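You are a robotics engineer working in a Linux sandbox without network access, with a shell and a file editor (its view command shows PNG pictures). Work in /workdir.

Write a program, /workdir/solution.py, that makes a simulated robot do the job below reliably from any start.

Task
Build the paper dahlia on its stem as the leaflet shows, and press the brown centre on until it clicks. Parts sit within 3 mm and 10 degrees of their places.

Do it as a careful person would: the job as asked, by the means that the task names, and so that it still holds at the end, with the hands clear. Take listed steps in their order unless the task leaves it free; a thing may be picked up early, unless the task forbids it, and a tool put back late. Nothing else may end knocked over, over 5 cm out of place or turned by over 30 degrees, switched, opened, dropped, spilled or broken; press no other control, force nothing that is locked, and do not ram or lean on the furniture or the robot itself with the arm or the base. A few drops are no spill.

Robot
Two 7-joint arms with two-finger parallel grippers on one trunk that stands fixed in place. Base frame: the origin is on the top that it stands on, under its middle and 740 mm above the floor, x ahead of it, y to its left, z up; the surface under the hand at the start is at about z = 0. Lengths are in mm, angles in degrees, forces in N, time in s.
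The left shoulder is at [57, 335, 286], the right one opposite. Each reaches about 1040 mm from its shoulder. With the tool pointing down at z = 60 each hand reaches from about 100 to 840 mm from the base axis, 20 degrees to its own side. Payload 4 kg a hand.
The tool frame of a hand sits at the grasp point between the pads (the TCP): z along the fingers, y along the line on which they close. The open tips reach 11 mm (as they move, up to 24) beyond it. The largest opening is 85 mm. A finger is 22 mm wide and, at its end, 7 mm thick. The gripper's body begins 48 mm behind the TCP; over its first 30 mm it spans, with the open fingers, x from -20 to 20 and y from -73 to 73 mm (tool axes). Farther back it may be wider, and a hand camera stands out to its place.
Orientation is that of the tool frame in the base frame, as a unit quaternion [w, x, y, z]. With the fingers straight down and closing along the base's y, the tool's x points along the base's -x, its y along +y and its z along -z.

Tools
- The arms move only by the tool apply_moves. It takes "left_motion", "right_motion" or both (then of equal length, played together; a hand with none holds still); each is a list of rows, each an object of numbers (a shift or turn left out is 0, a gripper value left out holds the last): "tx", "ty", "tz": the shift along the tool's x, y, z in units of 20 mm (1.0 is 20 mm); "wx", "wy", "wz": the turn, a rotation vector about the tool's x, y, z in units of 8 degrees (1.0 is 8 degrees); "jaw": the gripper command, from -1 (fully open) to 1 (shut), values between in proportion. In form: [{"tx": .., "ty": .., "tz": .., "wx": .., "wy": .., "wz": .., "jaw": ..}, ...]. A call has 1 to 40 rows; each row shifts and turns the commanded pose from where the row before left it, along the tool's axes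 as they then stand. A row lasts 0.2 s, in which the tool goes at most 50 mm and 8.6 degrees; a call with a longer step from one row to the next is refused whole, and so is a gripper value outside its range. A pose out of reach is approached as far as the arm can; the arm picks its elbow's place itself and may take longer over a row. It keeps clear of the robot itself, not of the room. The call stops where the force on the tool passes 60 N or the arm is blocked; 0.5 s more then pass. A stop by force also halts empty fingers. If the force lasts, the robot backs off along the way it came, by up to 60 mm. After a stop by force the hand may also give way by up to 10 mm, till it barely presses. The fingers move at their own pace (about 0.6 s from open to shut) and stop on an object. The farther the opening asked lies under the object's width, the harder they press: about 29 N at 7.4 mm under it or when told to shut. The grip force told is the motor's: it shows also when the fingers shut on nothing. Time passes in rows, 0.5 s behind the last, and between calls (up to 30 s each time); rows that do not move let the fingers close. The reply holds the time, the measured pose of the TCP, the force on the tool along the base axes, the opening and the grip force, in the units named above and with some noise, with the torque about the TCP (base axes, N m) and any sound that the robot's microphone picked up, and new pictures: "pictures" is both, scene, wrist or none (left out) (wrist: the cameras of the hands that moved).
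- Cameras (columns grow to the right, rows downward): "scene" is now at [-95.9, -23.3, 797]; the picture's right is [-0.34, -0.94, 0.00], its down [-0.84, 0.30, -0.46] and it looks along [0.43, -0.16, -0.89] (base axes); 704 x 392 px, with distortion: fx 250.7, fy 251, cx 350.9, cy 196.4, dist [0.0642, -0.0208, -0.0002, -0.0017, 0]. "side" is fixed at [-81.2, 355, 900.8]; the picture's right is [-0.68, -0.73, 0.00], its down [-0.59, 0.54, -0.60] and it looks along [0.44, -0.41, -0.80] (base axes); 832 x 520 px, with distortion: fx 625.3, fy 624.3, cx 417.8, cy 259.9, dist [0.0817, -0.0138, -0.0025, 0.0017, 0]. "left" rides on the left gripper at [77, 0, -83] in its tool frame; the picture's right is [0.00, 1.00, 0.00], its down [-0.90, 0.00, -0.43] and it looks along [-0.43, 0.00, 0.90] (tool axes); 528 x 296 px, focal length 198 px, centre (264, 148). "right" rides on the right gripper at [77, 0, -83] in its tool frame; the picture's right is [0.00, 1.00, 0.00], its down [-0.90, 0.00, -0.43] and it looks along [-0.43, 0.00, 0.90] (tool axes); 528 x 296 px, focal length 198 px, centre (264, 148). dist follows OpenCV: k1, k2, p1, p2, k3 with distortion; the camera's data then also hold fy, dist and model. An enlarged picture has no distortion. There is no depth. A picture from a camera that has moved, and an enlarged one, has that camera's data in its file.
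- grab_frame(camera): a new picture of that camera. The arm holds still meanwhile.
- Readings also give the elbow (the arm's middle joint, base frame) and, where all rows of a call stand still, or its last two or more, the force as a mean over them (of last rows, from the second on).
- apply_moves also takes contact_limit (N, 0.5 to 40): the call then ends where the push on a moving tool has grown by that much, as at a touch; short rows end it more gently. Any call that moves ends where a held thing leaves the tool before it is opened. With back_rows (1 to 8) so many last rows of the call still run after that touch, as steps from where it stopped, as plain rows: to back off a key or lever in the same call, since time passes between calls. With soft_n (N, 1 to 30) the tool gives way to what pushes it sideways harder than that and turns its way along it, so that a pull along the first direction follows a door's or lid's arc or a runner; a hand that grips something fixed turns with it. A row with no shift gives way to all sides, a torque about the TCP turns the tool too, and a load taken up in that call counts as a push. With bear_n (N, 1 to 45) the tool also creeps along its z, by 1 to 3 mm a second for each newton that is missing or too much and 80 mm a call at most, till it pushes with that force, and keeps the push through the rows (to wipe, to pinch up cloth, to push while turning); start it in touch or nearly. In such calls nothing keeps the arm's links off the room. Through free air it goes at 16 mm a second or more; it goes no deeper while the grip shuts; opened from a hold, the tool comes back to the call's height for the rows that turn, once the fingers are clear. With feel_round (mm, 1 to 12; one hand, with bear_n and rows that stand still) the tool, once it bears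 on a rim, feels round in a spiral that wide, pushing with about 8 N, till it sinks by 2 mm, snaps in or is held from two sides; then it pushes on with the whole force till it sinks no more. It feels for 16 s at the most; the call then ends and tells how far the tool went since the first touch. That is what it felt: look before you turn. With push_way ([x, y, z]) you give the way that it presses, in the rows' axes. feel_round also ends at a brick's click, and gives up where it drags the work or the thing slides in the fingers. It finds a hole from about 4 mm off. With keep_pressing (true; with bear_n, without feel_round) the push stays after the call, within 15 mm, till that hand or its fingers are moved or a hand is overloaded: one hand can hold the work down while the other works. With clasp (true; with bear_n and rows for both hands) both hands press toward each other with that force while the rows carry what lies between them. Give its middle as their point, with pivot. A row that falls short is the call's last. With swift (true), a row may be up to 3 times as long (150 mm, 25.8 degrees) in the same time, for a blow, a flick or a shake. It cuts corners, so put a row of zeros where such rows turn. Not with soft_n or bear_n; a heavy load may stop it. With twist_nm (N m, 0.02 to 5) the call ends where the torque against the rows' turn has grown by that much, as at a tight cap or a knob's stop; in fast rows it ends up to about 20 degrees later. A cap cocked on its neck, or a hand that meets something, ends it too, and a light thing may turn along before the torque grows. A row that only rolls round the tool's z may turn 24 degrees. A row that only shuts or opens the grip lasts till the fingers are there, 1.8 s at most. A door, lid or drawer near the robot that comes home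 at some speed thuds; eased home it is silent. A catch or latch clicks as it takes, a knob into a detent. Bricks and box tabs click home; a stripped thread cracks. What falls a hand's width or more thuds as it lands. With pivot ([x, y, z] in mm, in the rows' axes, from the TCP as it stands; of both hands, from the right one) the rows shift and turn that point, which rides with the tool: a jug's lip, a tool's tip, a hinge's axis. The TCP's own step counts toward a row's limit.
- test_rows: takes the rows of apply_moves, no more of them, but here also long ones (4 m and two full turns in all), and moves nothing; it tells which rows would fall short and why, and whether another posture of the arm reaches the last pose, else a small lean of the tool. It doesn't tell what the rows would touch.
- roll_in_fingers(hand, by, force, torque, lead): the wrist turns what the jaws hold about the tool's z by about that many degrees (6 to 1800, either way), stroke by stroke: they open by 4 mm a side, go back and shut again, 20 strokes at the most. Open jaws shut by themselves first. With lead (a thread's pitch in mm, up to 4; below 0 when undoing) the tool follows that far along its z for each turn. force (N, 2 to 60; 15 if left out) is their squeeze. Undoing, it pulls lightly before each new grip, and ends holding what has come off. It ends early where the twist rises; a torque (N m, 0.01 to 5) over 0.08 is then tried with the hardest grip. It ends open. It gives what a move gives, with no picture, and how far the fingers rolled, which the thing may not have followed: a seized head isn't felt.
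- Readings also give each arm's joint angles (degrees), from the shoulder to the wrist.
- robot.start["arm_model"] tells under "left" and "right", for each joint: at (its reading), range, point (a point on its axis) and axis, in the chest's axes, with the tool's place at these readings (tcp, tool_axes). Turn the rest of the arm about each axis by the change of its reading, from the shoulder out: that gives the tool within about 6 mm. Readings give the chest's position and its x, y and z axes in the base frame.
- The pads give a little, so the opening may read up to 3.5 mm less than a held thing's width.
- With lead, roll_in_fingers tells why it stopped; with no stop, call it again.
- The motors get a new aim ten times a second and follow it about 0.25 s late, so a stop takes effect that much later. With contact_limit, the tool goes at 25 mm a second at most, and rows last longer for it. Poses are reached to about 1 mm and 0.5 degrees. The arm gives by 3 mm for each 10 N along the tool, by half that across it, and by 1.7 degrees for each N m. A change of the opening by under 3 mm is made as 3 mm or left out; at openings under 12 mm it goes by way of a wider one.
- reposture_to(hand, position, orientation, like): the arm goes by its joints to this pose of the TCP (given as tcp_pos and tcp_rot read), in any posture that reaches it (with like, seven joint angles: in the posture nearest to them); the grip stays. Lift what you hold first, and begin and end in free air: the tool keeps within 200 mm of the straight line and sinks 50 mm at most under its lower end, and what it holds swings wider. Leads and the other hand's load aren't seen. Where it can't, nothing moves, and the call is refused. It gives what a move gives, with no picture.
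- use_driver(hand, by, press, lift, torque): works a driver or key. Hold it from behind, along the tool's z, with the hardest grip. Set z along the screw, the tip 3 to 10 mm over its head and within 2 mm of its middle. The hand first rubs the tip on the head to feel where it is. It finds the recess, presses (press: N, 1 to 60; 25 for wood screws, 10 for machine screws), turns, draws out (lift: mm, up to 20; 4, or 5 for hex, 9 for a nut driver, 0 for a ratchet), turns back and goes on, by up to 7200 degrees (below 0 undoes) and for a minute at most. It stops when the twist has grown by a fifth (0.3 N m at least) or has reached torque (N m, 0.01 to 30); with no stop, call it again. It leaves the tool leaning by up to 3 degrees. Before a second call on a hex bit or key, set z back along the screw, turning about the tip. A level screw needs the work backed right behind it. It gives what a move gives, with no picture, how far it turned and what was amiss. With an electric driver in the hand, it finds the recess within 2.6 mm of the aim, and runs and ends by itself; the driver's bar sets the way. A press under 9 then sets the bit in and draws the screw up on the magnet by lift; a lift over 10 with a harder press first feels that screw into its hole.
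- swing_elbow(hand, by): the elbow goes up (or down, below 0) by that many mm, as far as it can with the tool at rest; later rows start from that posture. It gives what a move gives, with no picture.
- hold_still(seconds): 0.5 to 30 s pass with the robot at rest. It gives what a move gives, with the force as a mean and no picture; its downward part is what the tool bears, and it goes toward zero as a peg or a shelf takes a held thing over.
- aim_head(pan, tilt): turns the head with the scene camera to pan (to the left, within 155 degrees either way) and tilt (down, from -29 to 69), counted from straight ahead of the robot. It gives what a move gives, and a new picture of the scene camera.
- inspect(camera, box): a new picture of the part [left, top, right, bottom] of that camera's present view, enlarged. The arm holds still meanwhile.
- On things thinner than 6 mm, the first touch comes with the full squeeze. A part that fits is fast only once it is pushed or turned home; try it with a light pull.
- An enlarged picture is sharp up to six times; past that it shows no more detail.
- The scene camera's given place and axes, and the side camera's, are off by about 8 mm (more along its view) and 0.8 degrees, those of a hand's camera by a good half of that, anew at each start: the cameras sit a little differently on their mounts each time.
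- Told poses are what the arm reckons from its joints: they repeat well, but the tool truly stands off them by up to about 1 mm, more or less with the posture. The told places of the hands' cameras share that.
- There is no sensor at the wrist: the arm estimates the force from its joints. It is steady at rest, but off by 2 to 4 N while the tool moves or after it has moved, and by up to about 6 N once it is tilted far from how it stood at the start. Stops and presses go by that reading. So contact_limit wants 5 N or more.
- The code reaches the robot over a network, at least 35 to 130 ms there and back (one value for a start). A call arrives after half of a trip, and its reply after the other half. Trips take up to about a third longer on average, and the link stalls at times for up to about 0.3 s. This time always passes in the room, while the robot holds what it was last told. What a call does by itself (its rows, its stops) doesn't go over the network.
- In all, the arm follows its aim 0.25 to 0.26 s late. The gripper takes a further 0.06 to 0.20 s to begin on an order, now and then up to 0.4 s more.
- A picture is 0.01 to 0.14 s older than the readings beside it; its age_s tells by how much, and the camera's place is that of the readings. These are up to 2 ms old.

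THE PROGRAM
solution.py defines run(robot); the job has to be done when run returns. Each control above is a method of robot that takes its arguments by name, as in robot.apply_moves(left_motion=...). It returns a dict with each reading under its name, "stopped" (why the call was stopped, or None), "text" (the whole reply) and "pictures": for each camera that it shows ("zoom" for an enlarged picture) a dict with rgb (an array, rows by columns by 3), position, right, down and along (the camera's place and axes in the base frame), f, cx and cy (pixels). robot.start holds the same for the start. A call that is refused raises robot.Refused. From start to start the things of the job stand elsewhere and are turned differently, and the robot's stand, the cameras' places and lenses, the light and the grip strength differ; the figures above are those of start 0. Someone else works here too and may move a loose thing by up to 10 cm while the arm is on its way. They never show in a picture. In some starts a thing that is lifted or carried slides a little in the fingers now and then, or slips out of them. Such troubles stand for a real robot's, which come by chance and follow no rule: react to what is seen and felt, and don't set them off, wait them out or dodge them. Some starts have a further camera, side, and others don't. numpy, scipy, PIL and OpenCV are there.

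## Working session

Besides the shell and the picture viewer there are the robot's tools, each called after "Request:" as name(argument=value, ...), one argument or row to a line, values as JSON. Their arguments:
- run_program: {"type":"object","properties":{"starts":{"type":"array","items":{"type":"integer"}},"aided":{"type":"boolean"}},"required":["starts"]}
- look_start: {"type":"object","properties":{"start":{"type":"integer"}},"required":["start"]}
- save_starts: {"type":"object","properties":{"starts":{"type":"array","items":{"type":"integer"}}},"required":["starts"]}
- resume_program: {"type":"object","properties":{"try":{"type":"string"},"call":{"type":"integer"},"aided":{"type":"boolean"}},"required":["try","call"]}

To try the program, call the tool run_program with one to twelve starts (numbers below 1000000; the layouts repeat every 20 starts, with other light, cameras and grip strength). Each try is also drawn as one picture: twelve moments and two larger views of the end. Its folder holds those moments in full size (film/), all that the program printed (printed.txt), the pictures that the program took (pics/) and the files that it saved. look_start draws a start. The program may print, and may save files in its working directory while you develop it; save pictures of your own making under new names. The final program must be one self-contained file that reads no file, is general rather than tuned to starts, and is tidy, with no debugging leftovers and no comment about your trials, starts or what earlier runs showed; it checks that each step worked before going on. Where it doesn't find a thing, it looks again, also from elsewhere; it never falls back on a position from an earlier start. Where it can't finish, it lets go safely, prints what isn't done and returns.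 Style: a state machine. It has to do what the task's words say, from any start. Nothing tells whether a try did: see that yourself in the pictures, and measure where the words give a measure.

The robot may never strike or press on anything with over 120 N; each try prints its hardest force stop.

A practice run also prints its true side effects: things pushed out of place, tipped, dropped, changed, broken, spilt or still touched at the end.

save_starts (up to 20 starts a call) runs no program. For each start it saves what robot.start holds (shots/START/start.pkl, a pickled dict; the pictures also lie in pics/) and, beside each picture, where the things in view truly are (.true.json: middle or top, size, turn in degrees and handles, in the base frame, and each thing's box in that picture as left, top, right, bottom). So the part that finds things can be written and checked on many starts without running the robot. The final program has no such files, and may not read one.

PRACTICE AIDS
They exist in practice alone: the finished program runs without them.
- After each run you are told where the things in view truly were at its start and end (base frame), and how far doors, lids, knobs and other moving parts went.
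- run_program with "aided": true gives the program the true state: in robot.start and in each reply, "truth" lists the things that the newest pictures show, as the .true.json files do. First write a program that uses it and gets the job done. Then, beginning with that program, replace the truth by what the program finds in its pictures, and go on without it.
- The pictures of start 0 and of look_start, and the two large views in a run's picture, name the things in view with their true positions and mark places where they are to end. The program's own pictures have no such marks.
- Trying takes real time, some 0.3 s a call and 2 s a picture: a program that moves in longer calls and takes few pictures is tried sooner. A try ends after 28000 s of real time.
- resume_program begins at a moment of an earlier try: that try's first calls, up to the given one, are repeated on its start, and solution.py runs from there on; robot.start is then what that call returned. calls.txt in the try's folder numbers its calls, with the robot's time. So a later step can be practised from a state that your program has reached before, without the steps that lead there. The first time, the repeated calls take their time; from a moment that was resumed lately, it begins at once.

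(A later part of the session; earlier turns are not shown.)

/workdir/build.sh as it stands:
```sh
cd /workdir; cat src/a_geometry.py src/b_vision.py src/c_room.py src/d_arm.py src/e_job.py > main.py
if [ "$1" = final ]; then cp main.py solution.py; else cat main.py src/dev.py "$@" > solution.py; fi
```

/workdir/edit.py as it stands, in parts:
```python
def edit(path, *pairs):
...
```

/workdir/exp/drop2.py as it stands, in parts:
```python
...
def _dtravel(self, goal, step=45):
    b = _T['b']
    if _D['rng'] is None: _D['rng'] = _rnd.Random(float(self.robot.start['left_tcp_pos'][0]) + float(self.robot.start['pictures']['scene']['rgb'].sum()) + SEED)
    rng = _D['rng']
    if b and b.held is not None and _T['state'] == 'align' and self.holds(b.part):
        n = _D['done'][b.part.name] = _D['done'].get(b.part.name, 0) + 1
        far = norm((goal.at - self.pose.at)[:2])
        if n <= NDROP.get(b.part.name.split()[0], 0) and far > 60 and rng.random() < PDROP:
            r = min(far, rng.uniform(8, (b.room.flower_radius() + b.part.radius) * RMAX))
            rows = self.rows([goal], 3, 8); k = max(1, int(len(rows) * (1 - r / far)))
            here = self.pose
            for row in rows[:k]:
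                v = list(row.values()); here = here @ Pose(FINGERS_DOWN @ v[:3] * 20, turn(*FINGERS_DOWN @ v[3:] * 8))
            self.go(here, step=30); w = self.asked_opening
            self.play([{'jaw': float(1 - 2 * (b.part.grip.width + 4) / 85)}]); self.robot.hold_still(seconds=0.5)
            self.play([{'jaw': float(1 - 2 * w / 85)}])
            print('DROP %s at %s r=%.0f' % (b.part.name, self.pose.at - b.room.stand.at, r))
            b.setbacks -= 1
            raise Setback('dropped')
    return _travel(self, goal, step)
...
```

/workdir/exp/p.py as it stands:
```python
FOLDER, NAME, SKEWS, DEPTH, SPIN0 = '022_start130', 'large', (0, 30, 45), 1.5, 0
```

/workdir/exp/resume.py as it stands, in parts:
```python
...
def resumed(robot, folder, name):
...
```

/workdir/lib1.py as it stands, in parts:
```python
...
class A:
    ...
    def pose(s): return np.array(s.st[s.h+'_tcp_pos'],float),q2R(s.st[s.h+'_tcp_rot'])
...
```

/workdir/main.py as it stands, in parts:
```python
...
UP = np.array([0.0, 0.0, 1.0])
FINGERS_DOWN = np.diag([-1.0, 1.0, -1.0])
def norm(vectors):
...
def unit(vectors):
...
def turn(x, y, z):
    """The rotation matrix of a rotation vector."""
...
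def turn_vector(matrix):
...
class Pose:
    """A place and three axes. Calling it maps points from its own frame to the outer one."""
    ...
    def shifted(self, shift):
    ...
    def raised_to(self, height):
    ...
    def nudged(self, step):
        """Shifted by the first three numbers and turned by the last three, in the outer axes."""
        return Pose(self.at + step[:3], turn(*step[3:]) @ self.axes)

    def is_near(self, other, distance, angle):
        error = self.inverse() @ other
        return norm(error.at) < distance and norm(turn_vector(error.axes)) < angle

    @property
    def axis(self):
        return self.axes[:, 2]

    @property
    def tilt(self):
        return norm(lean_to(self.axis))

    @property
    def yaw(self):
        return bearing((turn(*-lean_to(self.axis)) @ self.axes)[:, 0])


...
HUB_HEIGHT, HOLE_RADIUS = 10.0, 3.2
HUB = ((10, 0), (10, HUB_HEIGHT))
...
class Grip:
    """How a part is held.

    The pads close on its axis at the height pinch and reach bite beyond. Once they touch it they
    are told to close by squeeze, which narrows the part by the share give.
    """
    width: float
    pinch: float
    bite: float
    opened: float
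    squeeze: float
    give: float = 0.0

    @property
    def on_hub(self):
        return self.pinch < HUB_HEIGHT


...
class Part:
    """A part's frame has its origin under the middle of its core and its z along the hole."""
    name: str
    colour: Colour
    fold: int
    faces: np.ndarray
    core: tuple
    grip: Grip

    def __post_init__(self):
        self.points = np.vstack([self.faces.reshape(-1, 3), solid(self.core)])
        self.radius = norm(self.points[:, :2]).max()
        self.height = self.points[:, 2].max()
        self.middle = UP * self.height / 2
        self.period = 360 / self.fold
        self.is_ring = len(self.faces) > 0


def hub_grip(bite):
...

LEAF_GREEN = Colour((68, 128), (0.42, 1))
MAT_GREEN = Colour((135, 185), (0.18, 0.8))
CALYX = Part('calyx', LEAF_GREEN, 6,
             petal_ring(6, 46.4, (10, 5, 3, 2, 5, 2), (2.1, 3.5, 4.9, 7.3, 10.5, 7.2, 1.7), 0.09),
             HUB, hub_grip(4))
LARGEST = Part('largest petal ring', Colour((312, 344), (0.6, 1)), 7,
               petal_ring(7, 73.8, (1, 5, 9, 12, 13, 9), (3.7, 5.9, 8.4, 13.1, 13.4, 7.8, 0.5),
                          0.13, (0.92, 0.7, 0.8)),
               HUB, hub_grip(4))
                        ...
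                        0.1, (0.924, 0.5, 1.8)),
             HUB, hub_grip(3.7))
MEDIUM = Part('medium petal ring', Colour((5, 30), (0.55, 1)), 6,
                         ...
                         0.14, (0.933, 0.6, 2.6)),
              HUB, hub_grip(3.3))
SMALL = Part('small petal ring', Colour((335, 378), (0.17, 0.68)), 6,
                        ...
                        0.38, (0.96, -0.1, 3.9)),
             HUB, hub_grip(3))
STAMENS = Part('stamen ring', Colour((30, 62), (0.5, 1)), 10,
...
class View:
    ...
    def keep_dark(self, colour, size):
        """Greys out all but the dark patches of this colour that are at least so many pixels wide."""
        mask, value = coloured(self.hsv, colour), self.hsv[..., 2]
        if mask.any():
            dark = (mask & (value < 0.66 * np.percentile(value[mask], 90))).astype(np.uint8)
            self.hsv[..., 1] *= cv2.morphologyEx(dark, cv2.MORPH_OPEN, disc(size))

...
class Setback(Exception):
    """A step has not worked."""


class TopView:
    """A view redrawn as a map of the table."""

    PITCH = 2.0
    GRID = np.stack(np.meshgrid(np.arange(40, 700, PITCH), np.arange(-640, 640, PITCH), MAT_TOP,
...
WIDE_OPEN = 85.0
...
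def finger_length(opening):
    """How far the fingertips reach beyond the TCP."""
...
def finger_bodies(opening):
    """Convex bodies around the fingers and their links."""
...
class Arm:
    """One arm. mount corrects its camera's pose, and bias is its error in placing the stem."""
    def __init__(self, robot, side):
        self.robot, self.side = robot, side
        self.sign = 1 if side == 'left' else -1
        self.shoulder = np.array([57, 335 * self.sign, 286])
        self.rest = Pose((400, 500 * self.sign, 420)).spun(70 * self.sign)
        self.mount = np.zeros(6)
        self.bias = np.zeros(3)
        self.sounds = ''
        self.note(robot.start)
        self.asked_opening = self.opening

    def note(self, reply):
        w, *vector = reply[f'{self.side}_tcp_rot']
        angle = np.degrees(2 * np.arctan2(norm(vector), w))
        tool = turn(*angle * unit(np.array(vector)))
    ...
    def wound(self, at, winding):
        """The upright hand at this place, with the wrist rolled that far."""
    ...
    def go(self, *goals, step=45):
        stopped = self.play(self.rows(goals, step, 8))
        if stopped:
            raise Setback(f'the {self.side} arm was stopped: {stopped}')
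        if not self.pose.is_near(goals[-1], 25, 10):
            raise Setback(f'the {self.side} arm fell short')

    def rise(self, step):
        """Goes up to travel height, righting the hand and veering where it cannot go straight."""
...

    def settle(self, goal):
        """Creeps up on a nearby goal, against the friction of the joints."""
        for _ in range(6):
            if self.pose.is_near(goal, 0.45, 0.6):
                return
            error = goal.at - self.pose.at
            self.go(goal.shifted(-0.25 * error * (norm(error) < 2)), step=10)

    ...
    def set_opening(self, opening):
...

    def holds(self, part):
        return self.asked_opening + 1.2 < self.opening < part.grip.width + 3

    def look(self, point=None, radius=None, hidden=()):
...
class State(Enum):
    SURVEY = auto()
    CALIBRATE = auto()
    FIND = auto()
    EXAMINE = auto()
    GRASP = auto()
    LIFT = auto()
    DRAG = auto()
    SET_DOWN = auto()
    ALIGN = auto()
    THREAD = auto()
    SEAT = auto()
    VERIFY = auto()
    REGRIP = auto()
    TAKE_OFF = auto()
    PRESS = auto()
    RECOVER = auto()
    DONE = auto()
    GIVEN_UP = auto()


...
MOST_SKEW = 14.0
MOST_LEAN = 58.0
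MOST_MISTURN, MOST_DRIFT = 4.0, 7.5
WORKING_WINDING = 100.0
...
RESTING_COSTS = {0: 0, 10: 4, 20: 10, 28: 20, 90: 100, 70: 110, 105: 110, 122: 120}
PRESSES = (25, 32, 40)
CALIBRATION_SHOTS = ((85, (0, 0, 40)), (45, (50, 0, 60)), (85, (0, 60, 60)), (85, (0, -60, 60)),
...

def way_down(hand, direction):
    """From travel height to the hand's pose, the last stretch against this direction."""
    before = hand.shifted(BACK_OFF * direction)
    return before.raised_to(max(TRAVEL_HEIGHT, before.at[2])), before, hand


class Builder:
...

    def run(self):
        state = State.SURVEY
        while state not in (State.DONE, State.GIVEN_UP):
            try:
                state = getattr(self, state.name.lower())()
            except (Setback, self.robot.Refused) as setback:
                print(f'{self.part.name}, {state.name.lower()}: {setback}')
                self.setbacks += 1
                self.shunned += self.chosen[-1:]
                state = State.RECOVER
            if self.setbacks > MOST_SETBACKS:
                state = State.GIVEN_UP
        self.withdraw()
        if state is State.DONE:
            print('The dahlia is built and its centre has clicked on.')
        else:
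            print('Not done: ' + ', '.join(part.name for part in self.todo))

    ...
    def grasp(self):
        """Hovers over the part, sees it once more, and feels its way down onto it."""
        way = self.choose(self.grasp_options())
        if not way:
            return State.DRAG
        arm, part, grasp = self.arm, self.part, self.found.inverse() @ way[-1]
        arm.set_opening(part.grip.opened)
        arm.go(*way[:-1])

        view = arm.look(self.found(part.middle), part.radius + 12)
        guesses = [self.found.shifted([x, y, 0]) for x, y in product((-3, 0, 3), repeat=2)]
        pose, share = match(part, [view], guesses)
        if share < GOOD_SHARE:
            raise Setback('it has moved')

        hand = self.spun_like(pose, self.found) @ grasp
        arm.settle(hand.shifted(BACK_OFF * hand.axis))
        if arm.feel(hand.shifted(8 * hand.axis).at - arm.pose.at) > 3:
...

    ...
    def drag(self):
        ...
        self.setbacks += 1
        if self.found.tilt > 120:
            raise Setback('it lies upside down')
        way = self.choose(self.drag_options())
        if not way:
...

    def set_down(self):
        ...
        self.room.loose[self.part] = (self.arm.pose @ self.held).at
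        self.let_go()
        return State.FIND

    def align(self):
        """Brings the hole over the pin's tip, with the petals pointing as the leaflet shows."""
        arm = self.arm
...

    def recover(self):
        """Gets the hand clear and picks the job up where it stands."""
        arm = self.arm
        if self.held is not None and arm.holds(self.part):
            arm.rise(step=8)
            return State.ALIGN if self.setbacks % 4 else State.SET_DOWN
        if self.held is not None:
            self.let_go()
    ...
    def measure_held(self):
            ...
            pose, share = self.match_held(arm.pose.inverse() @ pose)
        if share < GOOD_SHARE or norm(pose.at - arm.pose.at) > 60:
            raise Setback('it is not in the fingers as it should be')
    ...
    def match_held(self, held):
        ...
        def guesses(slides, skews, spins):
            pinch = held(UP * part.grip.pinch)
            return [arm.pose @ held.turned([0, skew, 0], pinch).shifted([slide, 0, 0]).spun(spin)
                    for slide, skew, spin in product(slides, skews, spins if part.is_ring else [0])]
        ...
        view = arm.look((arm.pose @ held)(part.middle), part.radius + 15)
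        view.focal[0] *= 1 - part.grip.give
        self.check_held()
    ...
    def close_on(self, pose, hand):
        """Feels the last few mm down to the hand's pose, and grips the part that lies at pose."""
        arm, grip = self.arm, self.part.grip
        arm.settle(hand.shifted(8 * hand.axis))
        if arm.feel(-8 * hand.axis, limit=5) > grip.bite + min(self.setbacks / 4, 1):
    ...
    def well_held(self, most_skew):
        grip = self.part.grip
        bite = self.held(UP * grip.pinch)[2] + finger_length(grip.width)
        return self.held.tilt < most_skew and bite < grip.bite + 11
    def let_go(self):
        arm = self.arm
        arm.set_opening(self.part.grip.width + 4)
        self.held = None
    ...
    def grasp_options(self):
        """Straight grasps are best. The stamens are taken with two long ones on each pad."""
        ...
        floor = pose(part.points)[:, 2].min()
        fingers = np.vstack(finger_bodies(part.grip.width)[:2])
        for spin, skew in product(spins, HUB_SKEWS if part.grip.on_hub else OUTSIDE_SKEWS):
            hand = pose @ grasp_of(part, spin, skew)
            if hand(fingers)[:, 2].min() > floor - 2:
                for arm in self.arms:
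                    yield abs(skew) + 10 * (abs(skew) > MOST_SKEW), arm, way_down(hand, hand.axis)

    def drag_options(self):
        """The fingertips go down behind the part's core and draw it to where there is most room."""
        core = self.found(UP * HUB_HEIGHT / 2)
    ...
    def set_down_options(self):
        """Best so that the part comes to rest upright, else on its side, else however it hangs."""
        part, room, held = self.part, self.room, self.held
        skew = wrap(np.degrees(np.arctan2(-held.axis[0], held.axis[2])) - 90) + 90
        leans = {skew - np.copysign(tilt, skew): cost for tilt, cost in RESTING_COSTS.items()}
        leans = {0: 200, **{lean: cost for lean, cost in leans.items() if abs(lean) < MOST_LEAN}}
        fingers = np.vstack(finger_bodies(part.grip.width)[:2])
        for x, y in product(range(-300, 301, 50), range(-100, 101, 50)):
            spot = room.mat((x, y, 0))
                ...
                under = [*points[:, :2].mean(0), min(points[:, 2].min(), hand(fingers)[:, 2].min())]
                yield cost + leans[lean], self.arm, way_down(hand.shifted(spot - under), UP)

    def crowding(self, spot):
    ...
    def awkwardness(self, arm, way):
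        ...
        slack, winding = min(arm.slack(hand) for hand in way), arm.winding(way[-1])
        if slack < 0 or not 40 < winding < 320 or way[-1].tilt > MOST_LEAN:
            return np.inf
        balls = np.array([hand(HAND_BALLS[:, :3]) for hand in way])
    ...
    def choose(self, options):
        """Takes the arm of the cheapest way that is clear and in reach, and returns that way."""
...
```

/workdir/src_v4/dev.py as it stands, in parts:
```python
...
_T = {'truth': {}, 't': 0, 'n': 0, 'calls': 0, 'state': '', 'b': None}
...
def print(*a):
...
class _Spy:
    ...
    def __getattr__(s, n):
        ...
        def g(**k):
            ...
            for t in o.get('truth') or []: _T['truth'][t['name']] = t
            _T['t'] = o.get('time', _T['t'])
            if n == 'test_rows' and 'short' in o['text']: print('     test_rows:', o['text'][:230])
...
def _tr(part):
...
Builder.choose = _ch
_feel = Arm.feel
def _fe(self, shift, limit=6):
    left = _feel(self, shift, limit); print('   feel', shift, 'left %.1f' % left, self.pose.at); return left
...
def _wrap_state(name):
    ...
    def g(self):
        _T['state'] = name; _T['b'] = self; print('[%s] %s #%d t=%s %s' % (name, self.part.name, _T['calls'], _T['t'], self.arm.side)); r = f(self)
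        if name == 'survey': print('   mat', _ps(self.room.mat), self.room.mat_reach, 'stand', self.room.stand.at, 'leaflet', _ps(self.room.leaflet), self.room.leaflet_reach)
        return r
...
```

View /workdir/pics/m1.png

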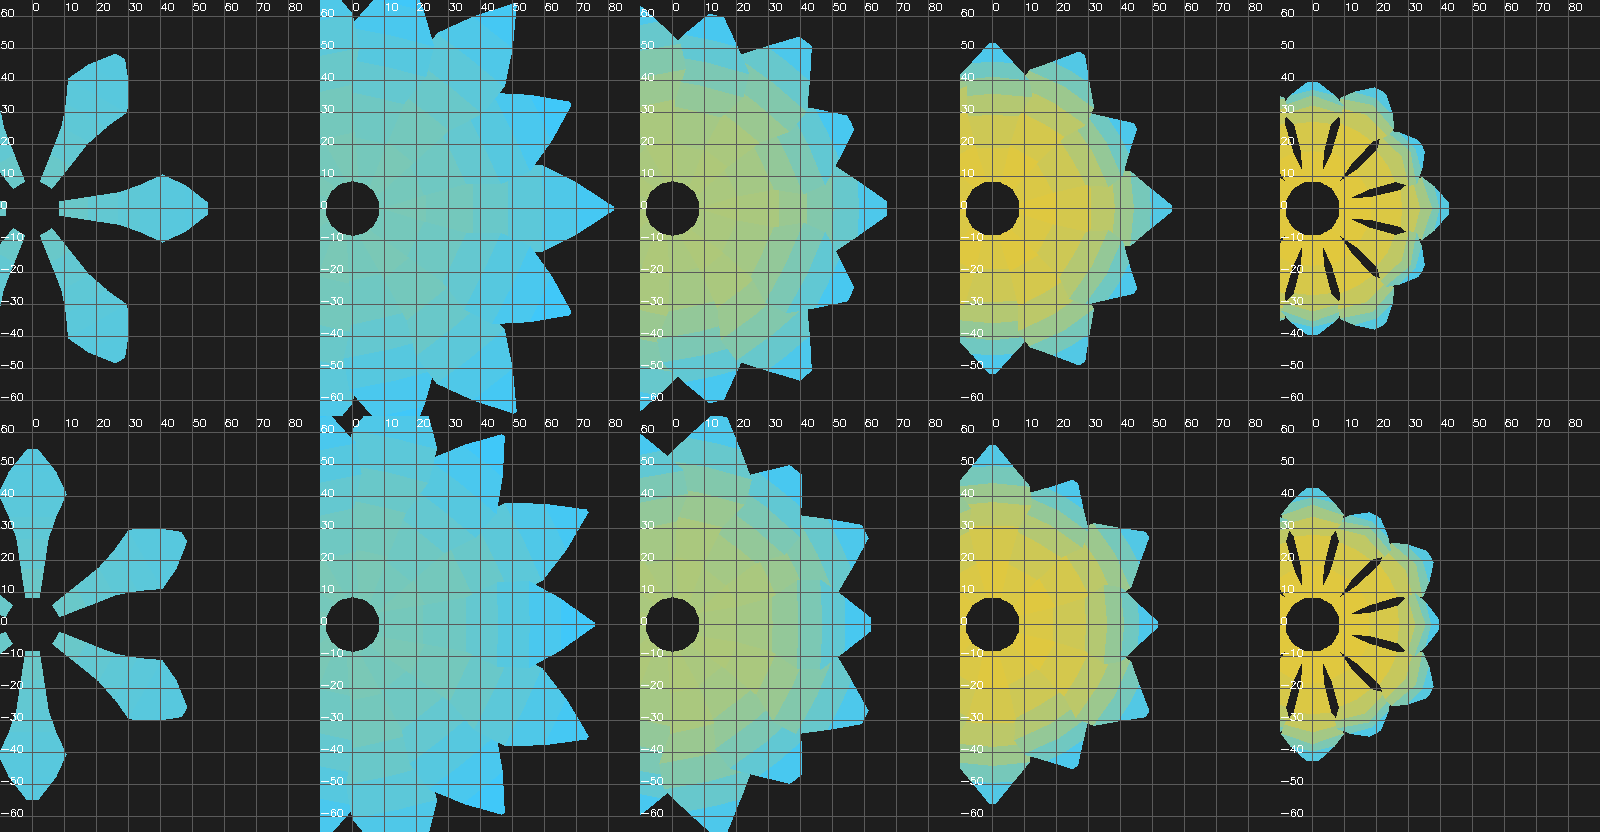

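```bash
cd /workdir && cp -r src src_v5 && python3 - <<'E'
from edit import edit
edit('src/a_geometry.py',
('''    """How a part is held.

    The pads close on its axis at the height pinch and reach bite beyond. Once they touch it they
    are told to close by squeeze, which narrows the part by the share give.
    """
''','''    """How a part is held.

    The pads close at the height pinch, as far as out from its axis, and reach bite beyond. Once
    they touch it they are told to close by squeeze, which narrows the part by the share give.
    """
'''),
("""    give: float = 0.0

""","""    give: float = 0.0
    out: float = 0.0

"""),
("""        return self.pinch < HUB_HEIGHT
""","""        return self.pinch < HUB_HEIGHT and not self.out
"""),
('''    """A part's frame has its origin under the middle of its core and its z along the hole."""
''','''    """A part's frame has its origin under the middle of its core and its z along the hole.

    rim is the grip across two long petals, for a ring that lies upside down.
    """
'''),
("""    grip: Grip

""","""    grip: Grip
    rim: Grip = None

"""),
("""LEAF_GREEN = ""","""def rim_grip(width, out, pinch):
    return Grip(width, pinch, bite=4, opened=min(width + 8, 85), squeeze=3.4, out=out)


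LEAF_GREEN = """),
("""             HUB, hub_grip(4))
LARGEST""","""             HUB, hub_grip(4), rim_grip(61, 37, 5.5))
LARGEST"""),
("""               HUB, hub_grip(4))
LARGE =""","""               HUB, hub_grip(4), rim_grip(77, 60, 8.5))
LARGE ="""),
("HUB, hub_grip(3.7))","HUB, hub_grip(3.7), rim_grip(68, 54, 16))"),
("HUB, hub_grip(3.3))","HUB, hub_grip(3.3), rim_grip(63, 43, 24))"),
("HUB, hub_grip(3))","HUB, hub_grip(3), rim_grip(52, 38, 24))"))
edit('src/b_vision.py',
('"""Greys out all but the dark patches of this colour that are at least so many pixels wide."""','"""Greys out all but the dark patches of this colour that are so many pixels wide."""'))
edit('src/c_room.py',
('''    """A step has not worked."""

''','''    """A step has not worked."""


class FellShort(Setback):
    """An arm has not got to where it was sent."""

'''))
edit('src/d_arm.py',
("raise Setback(f'the {self.side} arm fell short')","raise FellShort(f'the {self.side} arm fell short')"),
("""        self.asked_opening = self.opening

""","""        self.asked_opening = self.opening
        self.plain_posture = list(robot.start[f'{side}_joint angles'])
        self.home = self.wound((420, 260 * self.sign, 380), 40)

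"""),
("""    def settle(self, goal):
""",'''    def unwind(self):
        """Goes by the joints to a plain posture, out of one that leaves no way on."""
        vector = turn_vector(self.home.axes @ FINGERS_DOWN)
        half = np.radians(norm(vector) / 2)
        orientation = np.append(np.cos(half), np.sin(half) * unit(vector))
        self.note(self.robot.reposture_to(hand=self.side, position=self.home.at.tolist(),
                                          orientation=orientation.tolist(),
                                          like=self.plain_posture))

    def settle(self, goal):
'''),
("""    def holds(self, part):
        return self.asked_opening + 1.2 < self.opening < part.grip.width + 3
""","""    def holds(self, grip):
        return self.asked_opening + 1.2 < self.opening < grip.width + 3
"""))
s=open('src/e_job.py').read()
s=s.replace("holds(self.part)","holds(self.grip)")
open('src/e_job.py','w').write(s)
edit('src/e_job.py',
("""    RECOVER = auto()
""","""    UNWIND = auto()
    RECOVER = auto()
"""),
("""MOST_LEAN = 58.0
""","""MOST_LEAN, MOST_TIPPING_LEAN = 58.0, 103.0
"""),
("""PRESSES =""","""TIPPING_COSTS = {62: 0, 70: 2, 78: 4, 85: 8, 92: 20, 99: 40}
TIPPING_HEIGHT = 340.0
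PRESSES ="""),
("""def way_down(hand, direction):
""",'''def rim_grasp_of(part, spin, skew):
    """The hand's pose in the frame of a ring that lies upside down, with its camera outward."""
    rim = part.rim
    tips = Pose(axes=turn(0, 0, spin + part.period / 2)) @ Pose((rim.out, 0, rim.pinch + rim.bite))
    hand = Pose(-UP * 11 * np.sin(np.radians(skew)), turn(0, 180 - skew, 0))
    return tips @ hand @ Pose(UP * finger_length(rim.width))


def way_down(hand, direction):
'''),
("""    def run(self):
""","""    @property
    def grip(self):
        return self.part.rim if self.part.rim and self.found.tilt > 130 else self.part.grip

    def run(self):
"""),
("""                state = State.RECOVER
            if""","""                stuck = isinstance(setback, FellShort) and state is not State.UNWIND
                state = State.UNWIND if stuck else State.RECOVER
            if"""),
("""        way = self.choose(self.grasp_options())
""","""        way = self.choose(self.rim_options() if self.grip.out else self.grasp_options())
"""),
("arm.set_opening(part.grip.opened)","arm.set_opening(self.grip.opened)"),
("""        if self.found.tilt > 120:
            raise Setback('it lies upside down')
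""",""),
("""        self.let_go()
        return State.FIND

    def align""","""        self.let_go()
        self.arm.go(way[-3], step=25)
        return State.FIND

    def align"""),
("""    def recover(self):
""",'''    def unwind(self):
        """Frees an arm that has run into its own limits."""
        self.arm.rise(step=8)
        self.arm.unwind()
        return State.RECOVER

    def recover(self):
'''),
("""            return State.ALIGN if self.setbacks % 4 else State.SET_DOWN
""","""            worth_trying = self.setbacks % 4 and self.well_held(MOST_SKEW + 6)
            return State.ALIGN if worth_trying else State.SET_DOWN
"""),
("norm(pose.at - arm.pose.at) > 60:","norm(pose.at - arm.pose.at) > 60 + self.grip.out:"),
("""            pinch = held(UP * part.grip.pinch)
""","""            pinch = held(UP * self.grip.pinch)
"""),
("view.focal[0] *= 1 - part.grip.give","view.focal[0] *= 1 - self.grip.give"),
("        arm, grip = self.arm, self.part.grip\n","        arm, grip = self.arm, self.grip\n"),
("""        grip = self.part.grip
        bite""","""        grip = self.grip
        bite"""),
("arm.set_opening(self.part.grip.width + 4)","arm.set_opening(min(self.grip.width + 4, WIDE_OPEN))"),
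("""    def drag_options(self):
""",'''    def rim_options(self):
        """The flat calyx is taken aslant, as it has to be turned farther than a cupped ring."""
        skew = 25 if self.part is CALYX else 0
        for spin, arm in product(np.arange(0, 359, self.part.period), self.arms):
            hand = self.found @ rim_grasp_of(self.part, spin, skew)
            yield 0, arm, way_down(hand, hand.axis)

    def drag_options(self):
'''),
('''        """Best so that the part comes to rest upright, else on its side, else however it hangs."""
        part, room, held = self.part, self.room, self.held
''','''        """Best so that the part comes to rest upright, else on its side, else however it hangs.

        A ring that is held by its rim is swung over and stood on edge, so that it tips upright.
        """
        part, room, held, tipping = self.part, self.room, self.held, self.grip.out > 0
        costs, most = (TIPPING_COSTS, MOST_TIPPING_LEAN) if tipping else (RESTING_COSTS, MOST_LEAN)
'''),
("for tilt, cost in RESTING_COSTS.items()}","for tilt, cost in costs.items()}"),
("if abs(lean) < MOST_LEAN}}","if abs(lean) < most}}"),
("""        fingers = np.vstack(finger_bodies(part.grip.width)[:2])
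        for x, y in product(range(-300""","""        fingers = np.vstack(finger_bodies(self.grip.width)[:2])
        for x, y in product(range(-300"""),
("""                yield cost + leans[lean], self.arm, way_down(hand.shifted(spot - under), UP)
""","""                hand = hand.shifted(spot - under)
                way = way_down(hand, UP)
                if tipping:
                    hand = hand.shifted(-0.8 * part.radius * unit(hand.axis * [1, 1, 0]))
                    swing = [pose.raised_to(TIPPING_HEIGHT) for pose in (self.arm.pose, hand)]
                    way = *swing, *way_down(hand, UP)[1:]
                yield cost + leans[lean], self.arm, way
"""),
("""        if slack < 0 or not 40 < winding < 320 or way[-1].tilt > MOST_LEAN:
""","""        if slack < 0 or not 40 < winding < 320:
"""),
("""            if hand(fingers)[:, 2].min() > floor - 2:
""","""            if hand.tilt < MOST_LEAN and hand(fingers)[:, 2].min() > floor - 2:
"""),
("""            yield 0, arm, way_down(hand, hand.axis)
""","""            if hand.tilt < MOST_LEAN:
                yield 0, arm, way_down(hand, hand.axis)
"""))
edit('src/dev.py',
("""        if name == 'survey':""","""        if name == 'find': print('   joints', [np.round(_T.get(a.side, 0)).astype(int).tolist() for a in self.arms])
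        if name == 'survey':"""),
("""            _T['t'] = o.get""","""            for h in ('left', 'right'): _T[h] = o.get(h + '_joint angles', _T.get(h, 0))
            _T['t'] = o.get"""),
("""_feel = Arm.feel
""","""_close = Arm.close
def _cl(self, grip):
    _close(self, grip); print('   closed asked %.1f width %s force %s' % (self.asked_opening, self.opening, self.grip_force))
Arm.close = _cl
_feel = Arm.feel
"""))
edit('exp/drop2.py',("self.holds(b.part)","self.holds(b.grip)"))
E
cat > exp/go.py <<'E'

def run(robot):
    b = resumed(robot, FOLDER, NAME); first = b.part
    b.survey = lambda: State.FIND
    if STOP:
        def stop(): print('STOP', _tr(first)); return State.DONE
        b.align = stop; b.withdraw = lambda: None
    b.run()
E
echo "FOLDER, NAME, STOP, MOST_SETBACKS = '022_start130', 'large', 1, 5" > exp/p.py
sh build.sh exp/p.py exp/resume.py exp/go.py; awk 'length>100{print FILENAME":"FNR": "$0}' main.py; python3 -c "import solution"; rm -f log.txt
```

```text
(no output)
```

Request:
resume_program(
  try="022_start130",
  call=244,
  aided=true,
)

```text
start 130: the program ran to its end; ended at 426 s after 78 calls; force stops 0; side effects: dahlia ring is still touched; picture: runs/024_start130/film.png
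truly, at the start (base frame, mm): calyx middle [192.0, -276.0, 14.0], turned -7.0 degrees; largest petal ring middle [365.0, 52.0, 16.0], turned -90.0 degrees; large petal ring middle [372.0, -337.0, 20.0], turned -90.0 degrees; medium petal ring middle [251.0, 230.0, 24.0], turned 2.0 degrees; small petal ring middle [220.0, 25.0, 25.0], turned -90.0 degrees; stamen ring middle [252.0, -436.0, 21.0], turned 94.0 degrees; flower centre middle [356.0, 242.0, 23.0], turned -4.0 degrees; dahlia leaflet middle [584.0, -143.0, 133.0], turned -88.0 degrees; dahlia stem stand middle [265.0, -125.0, 86.0], turned -90.0 degrees; dahlia project board middle [310.0, -125.0, 5.0], turned -90.0 degrees
truly, at the end (base frame, mm): largest petal ring middle [263.0, -127.0, 111.0], turned -143.0 degrees; large petal ring middle [358.0, -295.0, 212.0], turned -172.0 degrees; medium petal ring middle [251.0, 230.0, 24.0], turned 2.0 degrees; small petal ring middle [220.0, 25.0, 25.0], turned -90.0 degrees; stamen ring middle [252.0, -436.0, 21.0], turned 93.0 degrees; flower centre middle [356.0, 242.0, 23.0], turned -4.0 degrees; dahlia stem stand middle [265.0, -125.0, 86.0], turned -90.0 degrees; dahlia project board middle [310.0, -125.0, 5.0], turned -90.0 degrees; dahlia leaflet middle [584.0, -143.0, 133.0], turned -88.0 degrees
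STOP  TRUE c[358.0, -295.0, 212.0] yaw -172.0 tilt 2 z[199.0, 225.0]
The dahlia is built and its centre has clicked on.
```

```bash
cd /workdir && cut -c1-230 $(ls -d runs/* | tail -1)/log.txt | head -60
```

```text
[find] large petal ring #0 t=0 left
   joints [[-30, 9, -4, 76, 1, 95, 136], [-8, 9, 23, 77, -4, 95, 140]]
[examine] large petal ring #3 t=318.0 left
   choose right at[ 343.9 -289.7  230. ] lean[0. 0.] yaw 99.0 wind 270 slack 133  0.0s
   d001 1.00 at[ 341.4 -288.1   31.3] lean[  8.3 179.7] yaw -172.1   TRUE c[341.0, -285.0, 20.0] yaw 90.0 tilt 180 z[9.0, 31.0]
[grasp] large petal ring #10 t=326.5 right
   choose right at[ 394.1 -276.4   28.1] lean[-0.  -0.1] yaw -167.5 wind 177 slack 94 skew 180 0.0s
   d002 0.82 at[ 341.5 -287.8   31.6] lean[  67.5 -165.9] yaw -122.5   TRUE c[341.0, -285.0, 20.0] yaw 90.0 tilt 180 z[9.0, 31.0]
   feel [ -0.7   0.5 -37. ] left 0.8 [ 393.9 -276.4   36.2]
   feel [-0.1 -0.  -8. ] left 0.1 [ 394.3 -276.3   27.6]
   closed asked 62.8 width 66.3 force 7.7
[lift] large petal ring #36 t=359.0 right
   d003 0.74 at[ 338.9 -289.4  231.7] lean[ -14.4 -179.1] yaw -175.4 | rel at[56.8  0.3  1. ] lean[  31.2 -176.6] yaw 45.9 w 66.3  TRUE c[341.0, -286.0, 222.0] yaw 89.0 tilt 180 z[211.0, 233.0]
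   d004 0.72 at[ 338.6 -289.4  231.5] lean[156.  -85.6] yaw -36.2 | rel at[57.   0.3  0.8] lean[-171.5   48.9] yaw -178.3 w 66.3  TRUE c[341.0, -286.0, 222.0] yaw 89.0 tilt 180 z[211.0, 233.0]
[set_down] large petal ring #41 t=363.2 right
   choose right at[ 370.7 -249.7  130.4] lean[ 92.9 -16.4] yaw -100.0 wind 60 slack 132  0.1s
   feel [  0.6  -0.3 -46.3] left 1.3 [ 370.4 -249.9  130.7]
[find] large petal ring #47 t=383.9 right
   joints [[-30, 9, -4, 76, 1, 95, 136], [-68, 16, -58, 74, 14, 97, 123]]
[examine] large petal ring #50 t=389.0 right
   choose right at[ 370.4 -295.2  230. ] lean[0. 0.] yaw 117.2 wind 250 slack 153  0.0s
   d005 0.99 at[ 360.2 -294.9    8.9] lean[-0.2  0.2] yaw -73.2   TRUE c[357.0, -294.0, 20.0] yaw -176.0 tilt 0 z[9.0, 31.0]
[grasp] large petal ring #58 t=398.3 right
   choose right at[ 360.3 -294.8   37.2] lean[-0.2  0.2] yaw -148.2 wind 156 slack 61 skew 0 0.0s
   d006 0.99 at[ 359.9 -294.7    9.2] lean[-0.1 -0.2] yaw -73.2   TRUE c[357.0, -294.0, 20.0] yaw -176.0 tilt 0 z[9.0, 31.0]
   feel [  0.2  -0.1 -36.9] left 0.1 [ 359.8 -294.4   45.6]
     #67 t=414.2 apply_moves stopped=stopped in row 5 (right hand): touch heard=None [359.3, -294.5, 38.4] [1.1, -0.5, 1.1] w 24.5 []
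   feel [ 0. -0. -8.] left 0.8 [ 359.3 -294.5   38.4]
   closed asked 10.2 width 18.9 force 23.1
[lift] large petal ring #73 t=421.6 right
   d007 0.94 at[ 360.9 -295.8  200.9] lean[ 0.4 -2. ] yaw -69.6 | rel at[ -0.1   0.9 -28.8] lean[0.2 1.7] yaw 78.6 w 18.9  TRUE c[358.0, -295.0, 212.0] yaw -172.0 tilt 2 z[199.0, 225.0]
STOP  TRUE c[358.0, -295.0, 212.0] yaw -172.0 tilt 2 z[199.0, 225.0]
The dahlia is built and its centre has clicked on.
```

```bash
cd /workdir && ls && wc -l src/*.py && ls runs | tail -20 && cat build.sh
```

```text
a.txt
b.txt
build.sh
cal.py
chk.py
chkend.py
col.py
ctrl_calyx.npy
ctrl_large.npy
ctrl_largest.npy
ctrl_medium.npy
ctrl_small.npy
ctrl_stamen.npy
drops.sh
edit.py
exp
hub.py
lib0.py
lib1.py
main.py
mkset.py
mont.py
pics
q.py
q2.py
q3.py
raw.py
rel.py
runs
set1.pkl
shape.py
shape2.py
shape3.py
shape4.py
shape5.py
shape_calyx.npy
shape_large.npy
shape_largest.npy
shape_medium.npy
shape_small.npy
shape_stamen.npy
shots
solution.py
src
src_v1
src_v2
src_v3
src_v4
src_v5
start0
t_cap.py
t_dim.py
t_edge.py
t_exam.py
t_held.py
t_loc.py
t_mask.py
t_reg.py
t_rim.py
t_room.py
t_skew.py
tab.py
vis.py
  241 src/a_geometry.py
  341 src/b_vision.py
  148 src/c_room.py
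  204 src/d_arm.py
   82 src/dev.py
  631 src/e_job.py
 1647 total
021_start109
021_start111
021_start113
021_start115
021_start116
021_start117
021_start119
021_start120
022_start121
022_start122
022_start123
022_start126
022_start127
022_start130
022_start132
022_start134
022_start135
022_start136
023_start130
024_start130
cd /workdir; cat src/a_geometry.py src/b_vision.py src/c_room.py src/d_arm.py src/e_job.py > main.py
if [ "$1" = final ]; then cp main.py solution.py; else cat main.py src/dev.py "$@" > solution.py; fi
```

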